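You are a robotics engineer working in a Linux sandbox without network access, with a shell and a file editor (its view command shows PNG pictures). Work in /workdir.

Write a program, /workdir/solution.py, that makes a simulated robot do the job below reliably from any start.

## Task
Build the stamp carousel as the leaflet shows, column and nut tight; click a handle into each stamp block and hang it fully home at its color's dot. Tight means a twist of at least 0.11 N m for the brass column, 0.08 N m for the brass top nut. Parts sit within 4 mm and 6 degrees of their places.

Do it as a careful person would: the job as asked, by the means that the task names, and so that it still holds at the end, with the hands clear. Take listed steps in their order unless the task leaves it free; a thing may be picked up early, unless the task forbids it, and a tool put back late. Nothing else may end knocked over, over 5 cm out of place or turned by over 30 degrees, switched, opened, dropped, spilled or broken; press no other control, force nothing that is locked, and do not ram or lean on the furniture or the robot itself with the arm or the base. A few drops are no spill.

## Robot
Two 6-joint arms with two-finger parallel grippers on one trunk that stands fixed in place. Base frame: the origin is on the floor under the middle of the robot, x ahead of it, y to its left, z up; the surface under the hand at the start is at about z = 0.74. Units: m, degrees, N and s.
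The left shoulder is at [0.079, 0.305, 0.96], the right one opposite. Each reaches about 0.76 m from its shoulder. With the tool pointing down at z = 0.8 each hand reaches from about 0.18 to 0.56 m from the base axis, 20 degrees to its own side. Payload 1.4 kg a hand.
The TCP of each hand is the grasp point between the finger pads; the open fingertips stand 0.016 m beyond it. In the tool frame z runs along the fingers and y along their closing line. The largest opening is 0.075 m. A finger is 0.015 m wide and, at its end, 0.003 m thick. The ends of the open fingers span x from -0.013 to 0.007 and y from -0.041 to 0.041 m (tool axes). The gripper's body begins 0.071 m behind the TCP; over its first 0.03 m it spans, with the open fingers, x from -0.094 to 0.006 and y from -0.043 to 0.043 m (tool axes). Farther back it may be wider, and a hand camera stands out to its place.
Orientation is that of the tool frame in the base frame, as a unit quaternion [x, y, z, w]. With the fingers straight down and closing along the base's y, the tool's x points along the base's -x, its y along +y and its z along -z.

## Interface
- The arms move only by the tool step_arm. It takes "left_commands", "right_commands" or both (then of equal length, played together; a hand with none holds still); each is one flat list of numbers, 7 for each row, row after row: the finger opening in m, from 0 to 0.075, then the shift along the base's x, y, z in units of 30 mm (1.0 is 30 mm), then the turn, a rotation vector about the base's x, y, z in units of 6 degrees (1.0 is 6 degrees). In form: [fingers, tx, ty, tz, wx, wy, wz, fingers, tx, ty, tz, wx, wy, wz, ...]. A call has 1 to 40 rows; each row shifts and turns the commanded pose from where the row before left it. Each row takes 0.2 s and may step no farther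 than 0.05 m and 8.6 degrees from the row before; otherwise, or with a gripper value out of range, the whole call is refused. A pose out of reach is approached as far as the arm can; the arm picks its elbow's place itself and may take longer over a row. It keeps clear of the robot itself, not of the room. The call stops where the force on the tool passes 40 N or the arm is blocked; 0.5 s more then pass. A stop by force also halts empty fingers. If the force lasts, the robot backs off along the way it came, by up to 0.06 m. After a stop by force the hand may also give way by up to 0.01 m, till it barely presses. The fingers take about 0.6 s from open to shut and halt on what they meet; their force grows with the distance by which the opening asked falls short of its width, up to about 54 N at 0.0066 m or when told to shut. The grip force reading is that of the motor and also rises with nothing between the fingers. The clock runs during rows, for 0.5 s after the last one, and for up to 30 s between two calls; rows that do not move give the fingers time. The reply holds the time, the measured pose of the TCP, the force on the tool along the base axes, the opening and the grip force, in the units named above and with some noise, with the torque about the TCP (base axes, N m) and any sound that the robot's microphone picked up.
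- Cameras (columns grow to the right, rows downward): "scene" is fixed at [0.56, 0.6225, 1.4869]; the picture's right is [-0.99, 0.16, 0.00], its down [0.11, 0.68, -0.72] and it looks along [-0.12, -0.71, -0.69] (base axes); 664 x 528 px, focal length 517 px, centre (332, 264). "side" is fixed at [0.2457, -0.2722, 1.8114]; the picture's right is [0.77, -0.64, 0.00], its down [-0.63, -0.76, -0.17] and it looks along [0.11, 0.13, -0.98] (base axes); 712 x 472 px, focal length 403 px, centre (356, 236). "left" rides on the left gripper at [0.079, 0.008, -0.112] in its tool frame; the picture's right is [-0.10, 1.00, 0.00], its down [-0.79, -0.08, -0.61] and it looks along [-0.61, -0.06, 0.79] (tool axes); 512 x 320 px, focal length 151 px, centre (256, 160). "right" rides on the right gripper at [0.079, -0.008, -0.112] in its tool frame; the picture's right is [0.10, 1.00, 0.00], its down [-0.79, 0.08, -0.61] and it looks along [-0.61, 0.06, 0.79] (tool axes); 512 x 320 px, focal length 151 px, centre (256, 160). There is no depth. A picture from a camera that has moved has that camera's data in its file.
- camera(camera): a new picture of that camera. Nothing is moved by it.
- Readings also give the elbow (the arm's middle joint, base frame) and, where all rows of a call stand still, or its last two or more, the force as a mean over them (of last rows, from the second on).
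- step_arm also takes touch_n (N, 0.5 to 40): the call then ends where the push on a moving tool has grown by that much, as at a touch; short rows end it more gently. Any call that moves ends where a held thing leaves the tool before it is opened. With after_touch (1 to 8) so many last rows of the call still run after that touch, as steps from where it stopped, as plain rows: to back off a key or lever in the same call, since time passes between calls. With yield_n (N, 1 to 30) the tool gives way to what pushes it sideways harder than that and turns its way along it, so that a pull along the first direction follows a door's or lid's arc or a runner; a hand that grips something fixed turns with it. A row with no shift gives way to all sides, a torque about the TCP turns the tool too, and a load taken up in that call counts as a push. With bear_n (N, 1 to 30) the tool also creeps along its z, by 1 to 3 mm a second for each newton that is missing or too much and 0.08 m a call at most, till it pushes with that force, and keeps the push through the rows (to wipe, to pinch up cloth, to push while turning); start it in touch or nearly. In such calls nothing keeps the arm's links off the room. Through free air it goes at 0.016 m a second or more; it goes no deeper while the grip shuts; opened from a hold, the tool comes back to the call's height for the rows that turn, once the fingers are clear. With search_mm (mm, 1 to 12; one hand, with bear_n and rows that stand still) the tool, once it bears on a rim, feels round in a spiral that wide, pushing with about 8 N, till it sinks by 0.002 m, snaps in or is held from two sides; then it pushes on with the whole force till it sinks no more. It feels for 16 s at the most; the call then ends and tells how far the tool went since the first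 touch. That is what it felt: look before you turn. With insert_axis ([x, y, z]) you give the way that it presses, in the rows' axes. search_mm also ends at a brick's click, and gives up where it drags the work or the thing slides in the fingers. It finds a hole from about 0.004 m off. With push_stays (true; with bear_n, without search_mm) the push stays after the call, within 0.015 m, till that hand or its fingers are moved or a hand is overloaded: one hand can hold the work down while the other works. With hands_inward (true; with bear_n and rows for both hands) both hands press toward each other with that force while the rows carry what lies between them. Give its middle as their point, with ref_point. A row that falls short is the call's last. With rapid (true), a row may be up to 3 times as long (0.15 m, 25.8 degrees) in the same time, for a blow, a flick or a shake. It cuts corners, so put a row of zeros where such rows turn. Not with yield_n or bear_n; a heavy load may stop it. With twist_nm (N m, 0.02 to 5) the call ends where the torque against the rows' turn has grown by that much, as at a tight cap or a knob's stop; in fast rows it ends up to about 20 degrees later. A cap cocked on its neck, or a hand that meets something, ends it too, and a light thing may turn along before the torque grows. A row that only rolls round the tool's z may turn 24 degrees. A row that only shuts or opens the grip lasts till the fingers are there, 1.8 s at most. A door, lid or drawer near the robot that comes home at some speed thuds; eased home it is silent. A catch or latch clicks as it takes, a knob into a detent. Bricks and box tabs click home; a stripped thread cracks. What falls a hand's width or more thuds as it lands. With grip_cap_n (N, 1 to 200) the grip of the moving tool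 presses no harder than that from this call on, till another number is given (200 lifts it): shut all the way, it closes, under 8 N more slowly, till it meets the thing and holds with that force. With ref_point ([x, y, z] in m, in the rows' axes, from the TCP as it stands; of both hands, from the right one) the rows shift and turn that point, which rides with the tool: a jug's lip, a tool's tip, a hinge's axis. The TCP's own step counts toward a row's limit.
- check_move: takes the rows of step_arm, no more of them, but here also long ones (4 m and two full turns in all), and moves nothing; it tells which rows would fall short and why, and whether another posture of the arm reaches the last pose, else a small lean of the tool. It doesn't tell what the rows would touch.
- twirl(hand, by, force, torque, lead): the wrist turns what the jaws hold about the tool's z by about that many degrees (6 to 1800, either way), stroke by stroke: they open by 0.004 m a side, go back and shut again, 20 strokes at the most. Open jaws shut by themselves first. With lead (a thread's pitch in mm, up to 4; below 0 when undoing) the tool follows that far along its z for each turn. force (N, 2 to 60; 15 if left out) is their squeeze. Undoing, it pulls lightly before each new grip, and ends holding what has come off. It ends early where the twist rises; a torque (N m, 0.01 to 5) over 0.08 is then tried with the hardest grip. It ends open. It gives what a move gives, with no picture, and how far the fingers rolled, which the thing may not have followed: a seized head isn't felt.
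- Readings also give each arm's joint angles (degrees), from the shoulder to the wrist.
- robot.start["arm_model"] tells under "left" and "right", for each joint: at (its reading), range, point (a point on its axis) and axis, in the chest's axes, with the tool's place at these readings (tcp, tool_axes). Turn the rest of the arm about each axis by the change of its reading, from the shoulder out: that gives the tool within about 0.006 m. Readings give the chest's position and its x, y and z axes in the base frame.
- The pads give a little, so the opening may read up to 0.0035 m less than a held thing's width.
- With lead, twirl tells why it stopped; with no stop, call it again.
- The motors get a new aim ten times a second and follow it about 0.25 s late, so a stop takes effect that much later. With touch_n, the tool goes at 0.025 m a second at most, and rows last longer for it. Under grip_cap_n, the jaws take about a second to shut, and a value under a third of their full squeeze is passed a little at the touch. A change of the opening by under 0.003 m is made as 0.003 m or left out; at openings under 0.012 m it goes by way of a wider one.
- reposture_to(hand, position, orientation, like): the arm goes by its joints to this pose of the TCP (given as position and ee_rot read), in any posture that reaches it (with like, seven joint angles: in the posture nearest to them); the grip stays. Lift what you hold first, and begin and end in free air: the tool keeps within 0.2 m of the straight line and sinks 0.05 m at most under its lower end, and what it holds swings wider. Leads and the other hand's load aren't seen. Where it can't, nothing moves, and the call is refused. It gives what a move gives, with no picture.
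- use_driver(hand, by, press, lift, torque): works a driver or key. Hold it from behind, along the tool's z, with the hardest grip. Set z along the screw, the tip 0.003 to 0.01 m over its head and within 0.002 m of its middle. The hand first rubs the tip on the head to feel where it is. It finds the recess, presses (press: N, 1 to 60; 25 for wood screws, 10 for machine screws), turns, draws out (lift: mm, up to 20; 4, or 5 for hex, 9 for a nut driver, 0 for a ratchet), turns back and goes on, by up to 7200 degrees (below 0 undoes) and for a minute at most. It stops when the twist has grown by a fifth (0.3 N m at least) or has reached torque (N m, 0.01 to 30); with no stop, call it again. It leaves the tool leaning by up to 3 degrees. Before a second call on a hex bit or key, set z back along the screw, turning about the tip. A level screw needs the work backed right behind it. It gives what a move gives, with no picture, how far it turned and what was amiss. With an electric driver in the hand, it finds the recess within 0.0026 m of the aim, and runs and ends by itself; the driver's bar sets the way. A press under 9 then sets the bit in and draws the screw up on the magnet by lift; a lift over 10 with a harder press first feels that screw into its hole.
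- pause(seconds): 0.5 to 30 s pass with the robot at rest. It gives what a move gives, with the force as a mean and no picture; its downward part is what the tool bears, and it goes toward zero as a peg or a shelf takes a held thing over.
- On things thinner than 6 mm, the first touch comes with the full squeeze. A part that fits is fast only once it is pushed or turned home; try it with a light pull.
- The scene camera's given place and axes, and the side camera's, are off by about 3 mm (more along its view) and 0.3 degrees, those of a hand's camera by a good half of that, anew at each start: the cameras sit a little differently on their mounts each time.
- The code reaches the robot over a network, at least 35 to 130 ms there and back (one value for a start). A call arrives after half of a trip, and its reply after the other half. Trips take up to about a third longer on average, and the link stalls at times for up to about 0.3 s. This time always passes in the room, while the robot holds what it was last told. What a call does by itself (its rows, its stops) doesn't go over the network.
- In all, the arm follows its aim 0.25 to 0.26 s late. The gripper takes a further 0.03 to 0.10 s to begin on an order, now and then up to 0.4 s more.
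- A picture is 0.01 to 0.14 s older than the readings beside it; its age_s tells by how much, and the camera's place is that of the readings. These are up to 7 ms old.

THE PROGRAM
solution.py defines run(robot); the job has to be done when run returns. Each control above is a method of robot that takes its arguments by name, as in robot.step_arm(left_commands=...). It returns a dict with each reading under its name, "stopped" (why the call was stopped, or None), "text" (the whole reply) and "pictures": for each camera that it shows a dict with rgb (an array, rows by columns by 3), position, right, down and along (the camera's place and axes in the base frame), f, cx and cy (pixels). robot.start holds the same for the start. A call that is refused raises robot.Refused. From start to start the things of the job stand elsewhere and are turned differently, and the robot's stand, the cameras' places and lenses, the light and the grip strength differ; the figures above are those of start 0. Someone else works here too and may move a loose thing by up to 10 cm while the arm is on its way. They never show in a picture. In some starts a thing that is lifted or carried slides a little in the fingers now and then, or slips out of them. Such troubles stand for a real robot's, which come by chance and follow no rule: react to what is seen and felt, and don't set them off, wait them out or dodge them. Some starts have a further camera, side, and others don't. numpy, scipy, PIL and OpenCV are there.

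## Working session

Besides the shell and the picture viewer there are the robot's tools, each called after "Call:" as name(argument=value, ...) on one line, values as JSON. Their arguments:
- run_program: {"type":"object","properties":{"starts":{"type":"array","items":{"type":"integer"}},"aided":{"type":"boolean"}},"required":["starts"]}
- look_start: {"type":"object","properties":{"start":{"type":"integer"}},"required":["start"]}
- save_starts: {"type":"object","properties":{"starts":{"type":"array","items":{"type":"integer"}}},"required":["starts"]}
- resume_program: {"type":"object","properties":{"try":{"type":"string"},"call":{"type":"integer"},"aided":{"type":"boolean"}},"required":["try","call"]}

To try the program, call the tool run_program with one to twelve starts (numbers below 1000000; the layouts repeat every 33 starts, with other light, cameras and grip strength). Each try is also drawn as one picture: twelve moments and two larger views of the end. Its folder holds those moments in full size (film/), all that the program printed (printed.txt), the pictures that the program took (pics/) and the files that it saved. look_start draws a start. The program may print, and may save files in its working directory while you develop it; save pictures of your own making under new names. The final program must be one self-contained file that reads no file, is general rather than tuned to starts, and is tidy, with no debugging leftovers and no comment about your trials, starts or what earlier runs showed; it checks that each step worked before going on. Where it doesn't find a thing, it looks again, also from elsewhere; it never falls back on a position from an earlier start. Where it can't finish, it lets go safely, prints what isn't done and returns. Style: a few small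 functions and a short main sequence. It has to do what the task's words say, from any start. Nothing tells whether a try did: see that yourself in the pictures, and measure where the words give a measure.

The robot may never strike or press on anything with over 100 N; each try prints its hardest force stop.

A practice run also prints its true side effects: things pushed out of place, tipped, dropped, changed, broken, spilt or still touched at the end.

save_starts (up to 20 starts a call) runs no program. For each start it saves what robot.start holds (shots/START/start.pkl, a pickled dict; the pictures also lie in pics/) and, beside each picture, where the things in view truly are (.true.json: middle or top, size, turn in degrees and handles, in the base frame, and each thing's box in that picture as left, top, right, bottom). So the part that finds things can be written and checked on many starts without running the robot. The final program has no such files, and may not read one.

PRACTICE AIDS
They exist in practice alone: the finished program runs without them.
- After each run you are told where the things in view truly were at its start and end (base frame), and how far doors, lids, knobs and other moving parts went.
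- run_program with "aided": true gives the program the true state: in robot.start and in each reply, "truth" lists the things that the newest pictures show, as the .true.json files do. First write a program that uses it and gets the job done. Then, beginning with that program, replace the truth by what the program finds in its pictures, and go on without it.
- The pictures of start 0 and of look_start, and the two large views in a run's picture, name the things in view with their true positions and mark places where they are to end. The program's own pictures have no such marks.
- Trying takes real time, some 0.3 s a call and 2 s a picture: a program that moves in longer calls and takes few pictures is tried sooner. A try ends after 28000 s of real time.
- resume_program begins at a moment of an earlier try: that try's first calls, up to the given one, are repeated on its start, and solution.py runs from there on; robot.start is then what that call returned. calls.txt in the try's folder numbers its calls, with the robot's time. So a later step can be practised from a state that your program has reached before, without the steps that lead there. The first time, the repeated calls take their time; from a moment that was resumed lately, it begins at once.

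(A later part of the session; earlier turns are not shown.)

```bash
cd /workdir; sed -n '151,$p' src/70_skills.py; cat src/80_job.py src/85_main.py
```

```text
def hand_over(part, hold):
    giver = part.holder
    gives, takes = meeting(part, hold)
    travel(giver, gives)
    grasp(giver.other, part, hold, giver.pose() @ inverse(gives) @ takes)
    withdraw(giver)
    part.holder.press(UP * WEIGHT.get(part.kind, 0.0))
    back_off(part.holder, -0.05 * axis(part.holder.pose()))


def take(part, steps):
    """Follows a route; returns the arm that then holds the part."""
    if not steps:
        raise Trouble(f'no hand can take the {part.kind} where it belongs')
    pick(steps[0][0], part, steps[0][1])
    if steps[1:]:
        hand_over(part, steps[1][1])
    return part.holder


def ease(arm, goal):
    """What it costs to have the held part at a goal."""
    suits = arm in (goal.arms or arm.rig.arms) and abs(arm.hold.tilt) <= goal.tilt
    return best_tool(arm, arm.load.mount, arm.hold.opening, goal, others_than(arm.rig, arm.load))[0] if suits else np.inf


def empty_hands(rig):
    for arm in rig.arms:
        if arm.load:
            put(arm, free_places(rig, arm.load, partial(remoteness, [arm])))


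def fetch(rig, part, goal):
    """Gets a part into a hand that can bring it to a goal, if need be by way of a handier place."""
    if part.holder and ease(part.holder, goal) < 9:
        return part.holder
    empty_hands(rig)
    cost, steps = route(rig, part, goal)
    if cost > 9:
        detours = [detour(rig, part, goal, arms) for arms in (rig.arms, [rig.left], [rig.right])]
        total, first_steps, nearer = min(detours, key=lambda entry: entry[0])
        if total < cost or first_steps and not steps:
            put(take(part, first_steps), nearer)
            steps = route(rig, part, goal)[1]
    return take(part, steps)


def bring(arm, goal):
    """Carries the held part to where its way to the goal begins; returns the part's pose at the goal."""
    part = arm.load
    tool = tool_for(arm, part, part.mount, arm.hold.opening, goal)
    travel(arm, frame(goal.way) @ tool)
    return tool @ part.mount


def put(arm, goal):
    """Sets the held part down on the table."""
    part, pose = arm.load, bring(arm, goal)
    measured(arm.rig, part, [arm.look()])
    reach(arm, frame(UP * 0.006) @ pose @ inverse(part.mount), 0.003)
    arm.line(frame(-UP * 0.001) @ pose @ inverse(part.mount), 0.003)
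    shift = (part.middle - spot(pose, part.shape.middle)) * [1, 1, 0]
    withdraw(arm)
    part.pose = frame(shift) @ pose
    measure(arm.rig, part, [arm.look()])


def move(rig, part, goal):
    put(fetch(rig, part, goal), goal)


# ---------------------------------------------------------------- fitting parts together

TIGHT = 0.2     # N m on the wrist at rest, well over its friction and over what is asked for
OFFSETS = np.array([[x, y, 0] for x, y in product(np.linspace(-0.006, 0.006, 31), repeat=2)])


def on_top(part, height, **demands):
    """The goal of standing on a part's axis."""
    return Goal(frame(spot(part.pose, height)) @ ROLLS, UP * 0.025, **demands)


def peck(arm, tool, carrying):
    """Sets the held part down from just above a pose of the hand, and presses lightly."""
    if norm(arm.push - carrying):
        arm.follow(arm.straight(frame(UP * 0.002) @ arm.pose()), carrying)
        arm.line(frame(UP * (spot(tool) - spot(arm.pose()) + 0.004)) @ arm.pose(), 0.004)
    reach(arm, frame(UP * 0.0035) @ tool, 0.0007, spot(arm.load.mount), 0.004)
    arm.line(frame(-UP * 0.002) @ tool, 0.002)
    arm.press(carrying - 4.5 * UP)


def likeliest(landings, sunk, expected):
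    """The offset at which a part most likely goes in, after it did or did not at others."""
    near = lambda points: np.exp(-(norm((OFFSETS[:, None] - points)[..., :2]) / 0.0012) ** 4)
    prior = (1 + (norm(OFFSETS - expected) / 0.003) ** 2) ** -3
    return OFFSETS[(near(OFFSETS) @ (prior * np.where(sunk, near(landings) + 0.003, 1 - 0.9 * near(landings)).prod(1))).argmax()]


def seat(arm, base, height, depth):
    """Sets the held part on the peg or hole of a base, trying round about until it sinks in by so much."""
    part, carrying = arm.load, arm.push
    axes = bring(arm, on_top(base, height))[:3, :3]
    back_off(arm, -0.015 * unit(arm.pose()[:3, 0] * [1, 1, 0]))      # out of the camera's sight of the base
    view = arm.look()
    measure(arm.rig, part, [view])
    if part.kind != 'wheel':        # it hides what it goes on
        measure(arm.rig, base, [view])
    hole = spot(base.pose, height)
    tool = frame(hole, axes) @ inverse(part.mount)
    reach(arm, frame(UP * 0.012) @ tool, 0.002, spot(part.mount))
    landings, offset, drift, sight = np.zeros((0, 3)), 0 * UP, 0 * UP, (hole - view.eye) / (hole - view.eye)[2] - UP
    for _ in range(14):
        peck(arm, frame(offset - drift) @ tool, carrying)
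        landings = np.vstack([landings, spot(part.pose) - hole])
        drift = drift + (landings[-1] - offset) * [1, 1, 0] / (len(landings) + 1)
        note('   peck', mm(offset), mm(landings[-1]), arm.force)
        rim = max(landings[:, 2].max(), -0.003)
        sunk = landings[:, 2] < max(rim - 0.55 * depth, -0.0055)
        if sunk[-1]:
            return
        offset = likeliest(landings, sunk, rim * sight) + UP * rim      # an error of depth lies along the line of sight
    raise Trouble(f'the {part.kind} does not go in')


def upright(centre, yaws):
    """Poses of a hand that points straight down with its pads at a point."""
    return frame(centre) @ spin(yaws) @ frame(-DOWN @ PAD, DOWN)


def roll(arm, start, centre, degrees, **options):
    """Turns the hand from a pose round the vertical through a point; returns why it stopped short."""
    turns = spin(degrees * eased(int(abs(degrees) / 8) + 4))
    return arm.play(arm.rows([arm.joints(tool) for tool in frame(centre) @ turns @ frame(-centre) @ start]), **options)


def stroke_ends(arm, centre):
    """The yaws between which an upright hand can turn clockwise round a point."""
    yaws = bearing(centre - arm.chain.root) + np.arange(110, -111, -5)
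    free = yaws[arm.room(upright(centre, yaws)) > 3]
    if len(free) < 12:
        raise Trouble(f'the {arm.name} hand has no room to turn')
    return free[0], free[-1]


def yaw_of(arm):
    ahead = bearing(spot(arm.pose()) - arm.chain.root)
    return ahead + (bearing(-arm.pose()[:3, 0]) - ahead + 180) % 360 - 180


def stroke(arm, centre, first, last):
    """Grips what stands at a centre and turns it clockwise; tells whether it was tight from the outset."""
    reach(arm, upright(centre, first), 0.0015)
    close(arm, 0.0255)
    roll(arm, upright(centre, first), centre, -10)
    tight = arm.torque[2] > TIGHT
    show(arm, 'test')
    if not tight:
        roll(arm, upright(centre, first - 10), centre, last - first + 10, twist_nm=0.3)
        show(arm, 'stroke')
    arm.grip(0.05)
    return tight


def tighten(arm, part, base, home, grip, turns):
    """Screws a seated part down by about so many turns to its home height on a base, gripping it at a height."""
    rig, centre = arm.rig, spot(base.pose, home + grip)
    first, last = stroke_ends(arm, centre)
    part.built = True
    if arm.load:
        part.turned = max(yaw_of(arm) - last, 0)
        roll(arm, arm.pose(), centre, -part.turned)
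        withdraw(arm)
    part.pose, arm.opening = frame(spot(base.pose, home + 0.004)), 0.05
    travel(arm, upright(centre, yaw_of(arm).clip(last, first)) @ frame(spot(BACK) * 0.7))
    measure(rig, base, [arm.look()])
    tight = False
    while not tight and part.turned < 360 * (turns + 4):
        centre = spot(base.pose, home + grip + 0.005 * max(1 - part.turned / 360 / turns, 0))
        roll(arm, upright(at_height(centre, spot(arm.pose(), PAD[2])[2]), yaw_of(arm)), centre, first - yaw_of(arm))
        tight = stroke(arm, centre, first, last) and part.turned > 180 * turns
        part.turned += max(first - yaw_of(arm), 30)
    withdraw(arm)
    part.pose = frame(spot(base.pose, home))
    if not tight:
        raise Trouble(f'the {part.kind} does not get tight')
    part.sure = True
    measured(rig, base, [arm.look()])


# ---------------------------------------------------------------- the job

HOME = 0.055        # from the wheel's axis to a stamp that is home in its slot
SITE_ROOM = 0.125       # kept clear round the carousel's axis


def choose_site(rig):
    """The arm that is to turn the screws, and a place for the carousel where it can do that from straight above."""
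    foot = the(rig, 'foot')
    places = np.vstack([spot(foot.pose), GRID[::2, ::2].reshape(-1, 3)])
    edge, gap = on_map(rig.table.edge, places, 0.0), rig.table.gap(places)
    costs = 40 * np.maximum(0.11 - edge, 0) + 30 * np.maximum(0.2 - gap, 0) + 99 * ((edge < 0.07) | (gap < 0.08))
    costs[0] -= 2
    for part in rig.parts:
        if part is not foot:
            costs += (norm((places - part.middle)[:, :2]) < SITE_ROOM) * (1 if 'block' in part.kind else 3)
    spans = np.array([norm((places - arm.chain.root)[:, :2]) for arm in rig.arms])
    costs = costs + ((spans - 0.38) / 0.04) ** 2 + 99 * (spans > 0.425) + ((spans[::-1] - 0.56) / 0.04) ** 2
    side, index = np.unravel_index(costs.argmin(), costs.shape)
    return rig.arms[side], at_height(places[index], TABLE)


def stand_foot(rig):
    rig.builder, rig.site = choose_site(rig)
    foot = the(rig, 'foot')
    for part in rig.parts:
        if part is not foot and norm((part.middle - rig.site)[:2]) < SITE_ROOM:
            move(rig, part, free_places(rig, part, partial(remoteness, [rig.builder] if 'block' in part.kind else rig.arms)))
    if norm((foot.middle - rig.site)[:2]) > 0.005:
        move(rig, foot, Goal(frame(rig.site) @ ROLLS))
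    foot.pose, foot.built, foot.sure = frame(at_height(foot.middle, TABLE)), True, True


def screw_on(rig, kind, base, top, sink, home, grip, turns):
    """Sets a part on the thread that ends at a height over a base, and tightens it."""
    part = the(rig, kind)
    if not part.built:
        seat(fetch(rig, part, on_top(base, top, arms=[rig.builder], tilt=0)), base, top, sink)
    tighten(rig.builder, part, base, home, grip, turns)


def fit_column(rig):
    screw_on(rig, 'column', the(rig, 'foot'), top=0.03, sink=0.005, home=0.02, grip=0.083, turns=4)


def fit_wheel(rig):
    """Threads the wheel on the spindle's tip, from where it slides down once it is let go."""
    wheel, column = the(rig, 'wheel'), the(rig, 'column')
    seat(fetch(rig, wheel, on_top(column, 0.117, tilt=35)), column, 0.117, 0.008)
    arm, yaw = wheel.holder, spin(bearing(wheel.pose[:3, 0]))
    withdraw(arm)
    wheel.pose, wheel.built = frame(spot(column.pose, 0.0845)) @ yaw, True
    wheel.sure = measured(rig, wheel, [arm.look()], 0.5)
    if not wheel.sure:
        wheel.pose, wheel.built = frame(spot(column.pose, 0.108)) @ yaw, False
        raise Trouble('the wheel does not slide down')


def fit_nut(rig):
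    screw_on(rig, 'nut', the(rig, 'wheel'), top=0.0325, sink=0.003, home=0.0235, grip=0.0125, turns=6)


def join(rig, block, handle):
    """Notes that a block and the handle in the hand have become a stamp."""
    arm, stamp = handle.holder, Part(block.kind.replace('block', 'stamp'), handle.pose @ frame(-UP * 0.012))
    handle.pass_to(None)
    stamp.pass_to(arm)
    rig.parts = [part for part in rig.parts if part not in (block, handle)] + [stamp]
    rig.stock.remove('handle')
    rig.stock[rig.stock.index(block.kind)] = stamp.kind


def easiest_handle(rig, goal):
    """The cost of bringing a handle to a goal, and that handle."""
    costs = [(ease(handle.holder, goal) - 9 if handle.holder else route(rig, handle, goal)[0], handle)
             for handle in parts(rig, 'handle') or [the(rig, 'handle')]]
    return min(costs, key=lambda entry: entry[0])


def click_handle(colour, rig):
    block = the(rig, f'{colour} block')
    socket = lambda: on_top(block, 0.021, tilt=10)
    cost, handle = easiest_handle(rig, socket())
    remote = min(remoteness([arm], block.middle) for arm in rig.arms) > 2
    if remote or cost > 8 or block.holder or angle(axis(block.pose), UP) > 20:
        move(rig, block, free_places(rig, block, partial(remoteness, rig.arms)))
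        cost, handle = easiest_handle(rig, socket())
    arm, rig.heard = fetch(rig, handle, socket()), ''
    seat(arm, block, 0.021, 0.0075)
    for force in (20, 28):
        arm.press(-force * UP)
        show(arm, 'pressed')
        if 'snap' in rig.heard:
            arm.press(0 * UP)
            return join(rig, block, handle)
    raise Trouble(f'the handle does not click into the {colour} block')


def slot(wheel, colour, radius, over=0.0):
    """Where a stamp's bottom is in or before its slot, with its knob so far over the wheel."""
    return carry(wheel.pose, [level(SLOT[colour]) * radius + UP * (over - 0.0465)])[0]


def slot_goal(wheel, colour):
    return Goal(frame(slot(wheel, colour, HOME, 0.005)) @ ROLLS, slot(wheel, colour, HOME + 0.05) - slot(wheel, colour, HOME))


def offer(rig, stamp, colour):
    """Brings a stamp to the mouth of its slot."""
    wheel = the(rig, 'wheel')
    if stamp.holder and spot(stamp.pose)[2] < TABLE + 0.01:
        (lift if ease(stamp.holder, slot_goal(wheel, colour)) < 4 else withdraw)(stamp.holder)
    arm = fetch(rig, stamp, slot_goal(wheel, colour))
    axes = bring(arm, slot_goal(wheel, colour))[:3, :3]
    for radius in (0.09, 0.078):
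        views = [arm.look(), rig.scene()]
        measure(rig, stamp, views)
        measure(rig, wheel, views)
        reach(arm, frame(slot(wheel, colour, radius, 0.007), axes) @ inverse(stamp.mount), 0.0015, spot(stamp.mount, 0.04))
    stamp.built = True


def retake(rig, stamp):
    """Takes hold of a stamp that hangs in its slot."""
    hanging, choice = Goal(stamp.pose @ ROLLS, UP * 0.005), [hold for hold in holds(stamp.kind) if hold.height > 0.05]
    (_, hold), arm = min(((best_hold(arm, stamp, [hanging], choice, 30), arm) for arm in rig.arms), key=lambda entry: entry[0][0])
    if not hold:
        raise Trouble(f'no hand can take the {stamp.kind}')
    grasp(arm, stamp, hold, tool_for(arm, stamp, hold.mount, hold.opening, hanging), looks=False)


def check_hanging(rig, stamp, colour, views):
    """Sees by its knob whether a stamp is home, and whether it hangs in the wheel at all."""
    wheel = the(rig, 'wheel')
    home = slot(wheel, colour, HOME)
    knob = Part('knob', frame(home))
    masked = sights(views, sample(knob), [part for part in rig.parts if part not in (stamp, wheel)])
    places = frame([slot(wheel, colour, radius) for radius in np.arange(HOME, 0.075, 0.002)])
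    start = places[agreement(knob.shape, places, masked).argmax()]
    stamp.pose, score = fit(knob.shape, start, masked, np.diag([0.002, 0.002, 0.0002, 0, 0, 0])[:3])
    stamp.built, stamp.sure = score > 0.2, score > 0.2 and norm((spot(stamp.pose) - home)[:2]) < 0.0035
    note('   hanging', colour, '%.2f' % score, mm(spot(stamp.pose) - home), 'r %.1f' % (1000 * norm((stamp.middle - wheel.middle)[:2])))


def hang_stamp(colour, rig):
    stamp, wheel = the(rig, f'{colour} stamp'), the(rig, 'wheel')
    place = partial(slot, wheel, colour)
    retake(rig, stamp) if stamp.built else offer(rig, stamp, colour)
    arm = stamp.holder
    arm.line(frame(place(HOME - 0.001, 0.006) - spot(stamp.pose)) @ arm.pose(), 0.003)
    arm.press(3 * unit(place(0) - place(1)))
    arm.line(frame(UP * (place(HOME, 0.001) - spot(stamp.pose))) @ arm.pose(), 0.002)
    show(arm, 'down r %.1f z %.1f' % (1000 * norm((stamp.middle - wheel.middle)[:2]), 1000 * (spot(stamp.pose) - place(HOME))[2]))
    withdraw(arm)
    views = [arm.look(), rig.scene()]
    measure(rig, wheel, views)
    check_hanging(rig, stamp, colour, views)
    if not stamp.sure:
        raise Trouble(f'the {colour} stamp is not home')


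def check_stamps(rig):
    """Looks at the finished carousel, and hangs again what is not home."""
    views = survey(rig)
    measure(rig, the(rig, 'wheel'), views)
    for colour in COLOURS:
        check_hanging(rig, the(rig, f'{colour} stamp'), colour, views)
    for colour in COLOURS:
        if not the(rig, f'{colour} stamp').sure:
            hang_stamp(colour, rig)


# ---------------------------------------------------------------- the main sequence

def free_hands(rig):
    """After a mishap: eases off, lifts what is still held and not built in, and draws the other hands back."""
    for arm in rig.arms:
        arm.mishaps.append(arm.pose())
        arm.press(0 * UP)
        if arm.load and (arm.load.built or abs(arm.width - arm.hold.width + 0.001) > 0.006):
            arm.load.pass_to(None)
        if arm.load:
            back_off(arm, LIFT)
        elif arm.hold and norm(spot(arm.pose()) - spot(arm.home)) > 0.03:
            withdraw(arm)


def attempt(rig, step):
    """Carries out a step; after a mishap it looks over the table and tries again.  Tells whether it got done."""
    for tries in range(6):
        try:
            if tries:
                free_hands(rig)
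                survey(rig)
            step(rig)
            return True
        except Trouble as trouble:
            print('Trouble:', trouble); note('TROUBLE', trouble)
    return False


def steps():
    yield 'look over the table', survey
    yield 'stand the foot in a free place', stand_foot
    yield 'screw the column on', fit_column
    yield 'put the wheel on', fit_wheel
    yield 'screw the nut on', fit_nut
    for colour in ('orange', 'red', 'purple', 'blue', 'green', 'yellow'):
        yield f'click a handle into the {colour} block', partial(click_handle, colour)
        yield f'hang the {colour} stamp', partial(hang_stamp, colour)
    yield 'check the stamps', check_stamps


def run(robot):
    rig, todo = Rig(robot), list(steps())
    while todo and attempt(rig, todo[0][1]):
        todo.pop(0)
    if todo:
        print('Not done:', '; '.join(name for name, _ in todo))
    for tidy in (free_hands, empty_hands, park) if todo else (park,):
        attempt(rig, tidy)
```

```bash
cd /workdir; cat dev/harness.py dev/trace.py dev/e16.py dev/ed.py mk.sh; cat dev/ds1.py; cat dev/fake.py
```

```text
# ================================================================ development harness
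import pickle, time, os, sys, traceback, zlib
np.set_printoptions(precision=4, suppress=True, linewidth=170)
LOG = []
class Spy:
    def __init__(s, robot):
        s.r = robot; s.start = robot.start; s.Refused = robot.Refused; s.last = robot.start; s.n = 0; s.truth = robot.start.get('truth')
        s.file = None if isinstance(robot, Fake) else open('log.pkl', 'wb'); s.keep('start', {}, robot.start)
    def keep(s, *entry):
        if s.file: pickle.dump(entry, s.file); s.file.flush()
    def __getattr__(s, name):
        if name.startswith('_') or name == 'r': raise AttributeError(name)
        def f(**k):
            r = getattr(s.r, name)(**k); s.n += 1
            if 'left_position' in r: s.last = r
            if r.get('truth'): s.truth = r['truth']
            s.keep(name, k, r); return r
        return f
class Fake:
    Refused = Exception
    def __init__(s, start): s.start = start
def note(*a):
    with open('notes.txt', 'a') as f: print(*a, file=f)
def show(arm, tag=''):
    T = arm.pose(); L = arm.rig.robot.last; h = arm.name
    note(f"#{arm.rig.robot.n} t={L['time_s']:.0f} {tag} {h[0]}", np.round(spot(T)*1000, 1), 'lean %.0f yaw %.0f' % (angle(axis(T), -UP), bearing(-T[:3, 0])), 'F', L[h+'_ft_force'], 'Tz', L[h+'_ft_torque'][2], 'w', L[h+'_grip_width'], (L['stopped'] or '')[:50], arm.rig.heard[-30:])
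def truths(rig, name, cams=('scene',)):
    out = []
    for c in cams:
        r = rig.robot.camera(camera=c)
        out += [t for t in r['truth'] if name in t['name'] and t not in out]
    return out
def tshow(rig, name, cams=('scene',)):
    ts = truths(rig, name, cams)
    for t in ts: note('   TRUE', t['name'], t['centre'], 'yaw', t['yaw'], 'tilt', t['tilt'], t['foot_top_z'])
    return ts
def flatten(o, memo):
    """own objects -> plain data"""
    if id(o) in memo: return ('@ref', memo[id(o)])
    if isinstance(o, Spy): return ('@spy',)
    if isinstance(o, Shape): return ('@shape', [k for k in SHAPES if SHAPES[k] is o][0])
    if type(o).__module__ == __name__ and hasattr(o, '__dict__'):
        k = memo[id(o)] = len(memo)
        return ('@obj', k, type(o).__name__, {a: flatten(v, memo) for a, v in o.__dict__.items()})
    if type(o) in (list, tuple, set): return ('@seq', type(o).__name__, [flatten(v, memo) for v in o])
    if type(o) is dict: return ('@dict', {a: flatten(v, memo) for a, v in o.items()})
    return ('@val', o)
def unflatten(d, memo, spy):
    if d[0] == '@ref': return memo[d[1]]
    if d[0] == '@spy': return spy
    if d[0] == '@shape': return SHAPES[d[1]]
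    if d[0] == '@obj':
        o = memo[d[1]] = object.__new__(globals()[d[2]])
        for a, v in d[3].items(): o.__dict__[a] = unflatten(v, memo, spy)
        return o
    if d[0] == '@seq': return {'list': list, 'tuple': tuple, 'set': set}[d[1]](unflatten(v, memo, spy) for v in d[2])
    if d[0] == '@dict': return {a: unflatten(v, memo, spy) for a, v in d[1].items()}
    return d[1]
def checkpoint(rig, name, extra=None):
    open(f'cp_{name}.pkl', 'wb').write(zlib.compress(pickle.dumps((flatten((rig, extra), {}), rig.robot.n, rig.robot.last)), 1)); note('CHECKPOINT', name, 'call', rig.robot.n)
def restore(robot, path):
    d, n, last = pickle.loads(zlib.decompress(open(path, 'rb').read())); spy = Spy(robot); spy.n = n; spy.last = last
    return unflatten(d, {}, spy)

# ---- tracing
def traced(name, after=None):
    f = globals()[name]
    def g(*a, **k):
        rig = next((x if isinstance(x, Rig) else x.rig if isinstance(x, Arm) else x.holder.rig for x in a if isinstance(x, (Rig, Arm)) or isinstance(x, Part) and x.holder), None)
        t = time.process_time(); head = f"#{rig.robot.n} t={rig.robot.last['time_s']:.0f} {name} " + ' '.join(x.name[0].upper() if isinstance(x, Arm) else x.kind for x in a if isinstance(x, (Arm, Part)))
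        if not after: note(head)
        r = f(*a, **k)
        if after: note('  ' + head, after(r, *a, **k), '(%.1fs)' % (time.process_time() - t))
        return r
    globals()[name] = g
def mm(v): return '[' + ' '.join('%.1f' % (x * 1000) for x in v) + ']'
def holdstr(h): return 's%.0f tilt%d at%s o%.0f c%.1f' % (h.height * 1000, h.tilt, mm(spot(h.mount, h.height)[::2]), h.opening * 1000, h.cost)
def nearest_truth(rig, part):
    c = spot(part.pose, part.shape.height / 2); key = part.kind.replace(' block', ' stamp')
    if 'stamp' in part.kind: c = spot(part.pose, 0.0105)
    ts = [t for t in rig.robot.truth or [] if key in t['name']]
    if not ts: return ''
    t = min(ts, key=lambda t: norm(np.array(t['centre']) - c))
    return 'true-' + mm(c - t['centre']) + ' tilt %.1f/%d' % (angle(axis(part.pose), UP), t['tilt'])
_measured = measured
def measured(rig, part, views, least=0.3):
    t = time.process_time(); before = part.pose; r = _measured(rig, part, views, least); d = part.middle - spot(before, part.shape.middle)
    s = 'sc %.2f d%s r%.1f ' % (part.score, mm(d), np.degrees(norm(rotvec(part.pose @ inverse(before)))))
    if part.holder: s += 'in hand %s a%s ' % (mm(spot(part.mount, part.holder.hold.height)), np.round(axis(part.mount), 2))
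    else: s += 'at ' + mm(spot(part.pose)) + ' '
    note(f'  #{rig.robot.n} meas {part.kind}', s + nearest_truth(rig, part), '' if r else 'FAILED'); return r
traced('route', lambda r, *a: 'cost %.1f ' % r[0] + ' | '.join(arm.name[0].upper() + ' ' + holdstr(h) for arm, h in r[1]))
for _n in ('pick', 'hand_over', 'put', 'seat', 'survey', 'move'): traced(_n)
def snap(rig, name):
    checkpoint(rig, name)
def run(robot):
    try: experiment(robot)
    except Exception: traceback.print_exc(limit=-3, file=sys.stdout); note(traceback.format_exc())
_run_steps=steps
def experiment(robot):
    rig=Rig(Spy(robot))
    for i,(name,step) in enumerate(steps()):
        note('=====',name,'call',rig.robot.n,'t',rig.robot.last['time_s'])
        if not attempt(rig,step): print('NOT DONE',name); return
        snap(rig,str(i))
    park(rig); note('END call',rig.robot.n,'t',rig.robot.last['time_s']); print('DONE')
import glob
def rep(old,new,count=1):
    hits=[f for f in sorted(glob.glob('/workdir/src/*.py')) if old in open(f).read()]
    assert len(hits)==1,(hits,old[:70]); s=open(hits[0]).read(); assert s.count(old)==count,(s.count(old),old[:70]); open(hits[0],'w').write(s.replace(old,new))
def func(name,new):
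    """replace a top-level def"""
    import re
    for f in sorted(glob.glob('/workdir/src/*.py')):
        s=open(f).read(); m=re.search(r'^def %s\(.*?(?=\n\n\n|\n*\Z)'%name,s,re.S|re.M)
        if m: open(f,'w').write(s[:m.start()]+new.strip('\n')+s[m.end():]); return
    raise KeyError(name)
#!/bin/bash
# mk.sh experiment-file
cd /workdir; cat src/[0-8]*.py dev/harness.py dev/trace.py "$1" > solution.py; python -c "import ast;ast.parse(open('solution.py').read())"
"""dataset of close hand views at measures of handles, stamps and blocks"""
from lib import *
import re
for run in sys.argv[1:]:
    want={}
    L=open(f'/workdir/runs/{run}/notes.txt').read().split('\n'); sv=False
    for l in L:
        if ' survey' in l: sv=True
        if any(w in l for w in (' pick',' seat',' put','=====')): sv=False
        m=re.match(r' *#(\d+) meas (handle|\w+ stamp|\w+ block|nut|column) sc (\S+)',l)
        if m and not sv: want.setdefault(int(m[1]),[]).append((m[2],float(m[3]),l))
    d,n,last=pickle.loads(zlib.decompress(open(f'/workdir/runs/{run}/cp_0.pkl','rb').read()))
    class R:
        Refused=Exception
        def camera(s,camera): return s.next
    r=R(); r.start=last; r.n=n; r.last=last; r.truth=None
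    rig,_=unflatten(d,{},r); out=[]; recent=[]
    for j,(nm,k,x) in enumerate(readlog(run)):
        if j<=n: continue
        if nm=='camera':
            r.next=x; c=k['camera']
            if c=='scene': continue
            v=getattr(rig,c).look()
            recent.append(dict(rgb=x['pictures'][c]['rgb'],eye=v.eye,axes=v.axes,f=v.f,centre=v.centre,hand=c,truth=x['truth'],tools=[(a.pose(),a.width) for a in rig.arms],call=j))
            for kind,sc,l in want.get(j,[]): out.append((kind,sc,l,list(recent)))
        else:
            r.last=x; recent=[]
            for a in rig.arms: a.read(x)
    pickle.dump(out,open(f'/workdir/tmp/ds_{run}.pkl','wb')); print(run,len(out),flush=True)
"""kinematic stand-in: python dev/fake.py N...  (planner + control flow only)"""
exec(open("/workdir/dev/lib.py").read())
import builtins
VERB=os.environ.get('V')
def note(*a):
    if VERB: print(*a)
def show(*a): pass
def mm(v): return str(np.round(np.array(v)*1000,1))
def holdstr(h): return 's%.0f t%d o%.0f c%.1f' % (h.height * 1000, h.tilt, h.opening * 1000, h.cost)
SLACK=SLACK*1e-3; STIFFNESS=STIFFNESS*1e3
class Kin:
    Refused=KeyError
    def __init__(s,start): s.start=start; s.state={k:v for k,v in start.items() if k!='pictures'}; s.t=0; s.n=0; s.strokes=0; s.worst=(1,'')
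    def step_arm(s,**k):
        s.n+=1; stopped=None
        for arm in s.rig.arms:
            if arm.name+'_commands' not in k: continue
            rows=np.reshape(k[arm.name+'_commands'],(-1,7)); T=arm.chain.pose(arm.q); s.t+=0.2*len(rows)+0.6
            for r in rows:
                T=nudged(T,np.r_[r[1:4]*.03,np.radians(r[4:]*6)]); q=arm.chain.solve(T)
                if np.isnan(q).any() or (q<arm.chain.limits[0]).any() or (q>arm.chain.limits[1]).any(): print('   OUT OF RANGE',arm.name,s.step,np.degrees(q).round(0)); break
            if 'twist_nm' in k: s.strokes+=1
            s.state[arm.name+'_ft_torque']=[0,0,0.4*(s.strokes>=8)]
            j=np.zeros(7); j[JOINTS]=np.degrees(q); n=arm.name
            s.state.update({n+'_joint angles':j,n+'_position':spot(T),n+'_ee_rot':Rotation.from_matrix(T[:3,:3]).as_quat(),n+'_grip_width':rows[-1,0] if rows[-1,0]>0 else s.w})
        return dict(s.state,stopped=stopped,text='heard: snap')
def look(arm):
    class V: eye=carry(arm.pose(),np.array([[.079,0,-.112]]))[0]
    return V
Arm.look=look; Rig.scene=lambda s:None
def measured(rig,part,views,least=0): return True
def survey(rig): park(rig)
def check_hanging(rig,stamp,colour,views): stamp.pose=frame(slot(the(rig,'wheel'),colour,HOME)); stamp.built=stamp.sure=True
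_close=close
def close(arm,w,f=200): arm.rig.robot.w=w; _close(arm,w)
def peck(arm,tool,carrying): arm.line(frame(-UP*0.008)@tool); arm.rig.robot.strokes=0; arm.rig.robot.t+=12
_route=route
def route(rig,part,goal):
    t=time.process_time(); r=_route(rig,part,goal); note('    route',part.kind,part.middle.round(2),'%.1f'%r[0],' | '.join(a.name[0].upper()+' '+holdstr(h) for a,h in r[1]),'%.1fs'%(time.process_time()-t)); COST[id(r[1])]=r[0]; return r
COST={}; _take=take
def take(part,steps):
    OUT.append(part.kind.split()[0][:3]+('S' if 'stamp' in part.kind else '')+':'+''.join(a.name[0].upper() for a,h in steps)+'%.0f'%COST[id(steps)]); return _take(part,steps)
def world(n):
    st=start(n); k=Kin(st); rig=k.rig=Rig(k); rig.calibration.state[:]=0
    if os.path.exists(f'/workdir/tmp/w{n}.pkl') and n!=7:
        d,P=pickle.load(open(f'/workdir/tmp/w{n}.pkl','rb')); rig.table=object.__new__(Table); rig.table.__dict__=d; rig.parts=[Part(k,p) for k,p,s in P]
    else:
        rig.parts=[Part(p.kind,p.pose) for p in tparts(n,[t for t in truth(n) if 'rack' not in t['name']])]
        V=[View(st['pictures'][c]) for c in ('scene','side') if c in st['pictures']]; rig.table=tb=Table(V); tb.bare|=GRID[...,0]<0.6; tb.note_clutter(rig.parts)
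    return rig
for n in map(int,sys.argv[1:]):
    rig=world(n); OUT=[]; t=time.process_time()
    for name,step in steps():
        rig.robot.step=name; note(name)
        try: step(rig)
        except Trouble as e:
            OUT.append(f'**{name}: {e}**')
            if 'stamp' not in name and 'handle' not in name: break
            for a in rig.arms:
                if a.load: a.load.pass_to(None)
    print(n,rig.builder and rig.builder.name[0],np.round(rig.site,2)[:2],'t%.0f'%rig.robot.t,'cpu%.0f'%(time.process_time()-t),*OUT,flush=True)
```

```bash
cd /workdir; cat dev/lib.py; ls dev tmp | head -120; ls runs | tail -15; df -h . | tail -1
```

```text
import os,sys,time,glob; os.environ['OMP_NUM_THREADS']='1'; os.environ['OPENBLAS_NUM_THREADS']='1'
sys.path.insert(0,'/workdir/dev')
from common import *
import common
for f in sorted(glob.glob('/workdir/src/[0-8]*.py'))+['/workdir/dev/harness.py']: exec(compile(open(f).read(),f,'exec'))
cv2.setNumThreads(1)
np.set_printoptions(precision=3,suppress=True,linewidth=190)
SURVEYED=(2,4,7,10,12,15,19,21,23,27,29,31)
def views(name):
    """calibrated survey views"""
    out=[]
    for d in pickle.load(open(f'/workdir/tmp/{name}.pkl','rb')):
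        v=View(dict(rgb=d['rgb'],position=d['eye'],right=d['axes'][:,0],down=d['axes'][:,1],along=d['axes'][:,2],f=d['f'],cx=d['centre'][0]+.5,cy=d['centre'][1]+.5))
        v.rgb,v.hand,v.call=d['rgb'],d['hand'],d['call']
        if 'tool' in d:
            v.tool=frame(*d['tool']); v.width=d['width']
            for pc in hand(v.width).pieces: v.cover(v.clear,carry(v.tool,pc))
            v.clear=cv2.erode(v.clear,np.ones((3,3)))
        out.append(v)
    return out
def readlog(run):
    f=open(f'/workdir/runs/{run}/log.pkl','rb')
    while True:
        try: yield pickle.load(f)
        except EOFError: return
def inview(v,c,m=15):
    u=v.project(np.array(c,float)); return np.all(np.abs(u-v.centre)<v.centre-m) and (np.array(c)-v.eye)@v.axes[:,2]>0.02
def tparts(n,T=None):
    out=[]
    for t in truth(n) if T is None else T:
        k=[k for k in SHAPES if 'stamp' not in k and k in t['name'].replace('stamp block','block')][0]; S=SHAPES[k]; c=np.array(t['centre']); ti=np.radians(t['tilt'])
        a=UP*np.cos(ti)+level(t['yaw'])*np.sin(ti)*(-1 if k=='handle' else 1)
        R=swing(UP,a) if t['tilt']>2 else turn(UP*np.radians(t['yaw']))
        out.append(Part(k,frame(c-a*S.height/2,R))); out[-1].t=t
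    return out
def crop(v,part,half=None,n=200,poses=None,rgb=None):
    """zoomed picture round a part with its outline"""
    c=spot(part.pose,part.shape.height/2); half=half or 0.65*max(part.shape.height,2*part.shape.radius)+0.008
    u=v.project(c); h=half*v.f/((c-v.eye)@v.axes[:,2]); s=n/2/h
    M=np.array([[s,0,n/2-s*u[0]],[0,s,n/2-s*u[1]]]); im=cv2.warpAffine(gam(v.rgb if rgb is None else rgb),M,(n,n),flags=cv2.INTER_CUBIC)
    for pose,col in poses or [(part.pose,(0,255,0))]:
        P=carry(pose,part.shape.edges(carry(inverse(pose),v.eye[None])[0])[0])
        for x in v.project(P)@M[:,:2].T+M[:,2]:
            if 0<=x[0]<n-.5 and 0<=x[1]<n-.5: im[int(round(x[1])),int(round(x[0]))]=col
    return im
def label(im,t): cv2.putText(im,t,(2,11),0,0.38,(255,255,0)); return im
def replay(run,cp,upto,off=0):
    """rig from a checkpoint, with the readings of a later call; returns rig and that call's log entries"""
    d,n,last=pickle.loads(zlib.decompress(open(f'/workdir/runs/{cp}','rb').read()))
    class R:
        Refused=Exception
        def camera(s,camera): return s.next
    r=R(); r.start=last; r.n=n; r.last=last; r.truth=None
    rig,_=unflatten(d,{},r); out={}
    for i,(nm,k,x) in enumerate(readlog(run)):
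        j=i+off
        if j<=n: continue
        if j>upto: break
        if nm=='camera':
            r.next=x; r.truth=x.get('truth'); v=rig.scene() if k['camera']=='scene' else getattr(rig,k['camera']).look(); v.rgb=x['pictures'][k['camera']]['rgb']; out[j]=v
        else:
            r.last=x
            for a in rig.arms: a.read(x)
    return rig,out
dev:
body.py
body2.py
c1.py
cal1.py
cal2.py
cal3.py
cal4.py
calls.py
col1.py
col2.py
col3.py
common.py
d1.py
d2.py
ds1.py
e1.py
e10.py
e11.py
e12.py
e13.py
e14.py
e15.py
e16.py
e2.py
e3.py
e4.py
e5.py
e6.py
e7.py
e8.py
e9.py
ed.py
f1.py
fake.py
fit1.py
fr.py
fr2.py
fr3.py
fr4.py
fr5.py
fr6.py
fr7.py
fz1.py
fz2.py
fz3.py
fz4.py
fz5.py
h1.py
harness.py
kin.py
lib.py
m1.py
map.py
mkviews.py
n1.py
n2.py
n3.py
n4.py
n5.py
n6.py
nn.sh
p1.py
q1.py
q2.py
r1.py
r2.py
r3.py
r4.py
r5.py
reg.py
reg2.py
stiff.py
stiff2.py
t1.py
t2.py
trace.py
v1.py
v10.py
v11.py
v12.py
v13.py
v14.py
v15.py
v16.py
v2.py
v20.py
v21.py
v22.py
v3.py
v4.py
v5.py
v6.py
v7.py
v8.py
v9.py
w1.py
x1.py
x2.py
x3.py
x4.py
x5.py
x6.py
x7.py
x8.py
xbase.py

tmp:
a.png
a.txt
b.png
calls.png
col.pkl
d1.png
d1_a.png
d1_b.png
ds_029_start2.pkl
ds_029_start5.pkl
ds_030_start0.pkl
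ds_030_start10.pkl
029_start1
029_start10
029_start2
029_start4
029_start5
030_start0
030_start10
030_start11
030_start12
030_start3
030_start4
030_start6
030_start7
030_start8
030_start9
/dev/vda        252G  5.7G   76G   7% /
```

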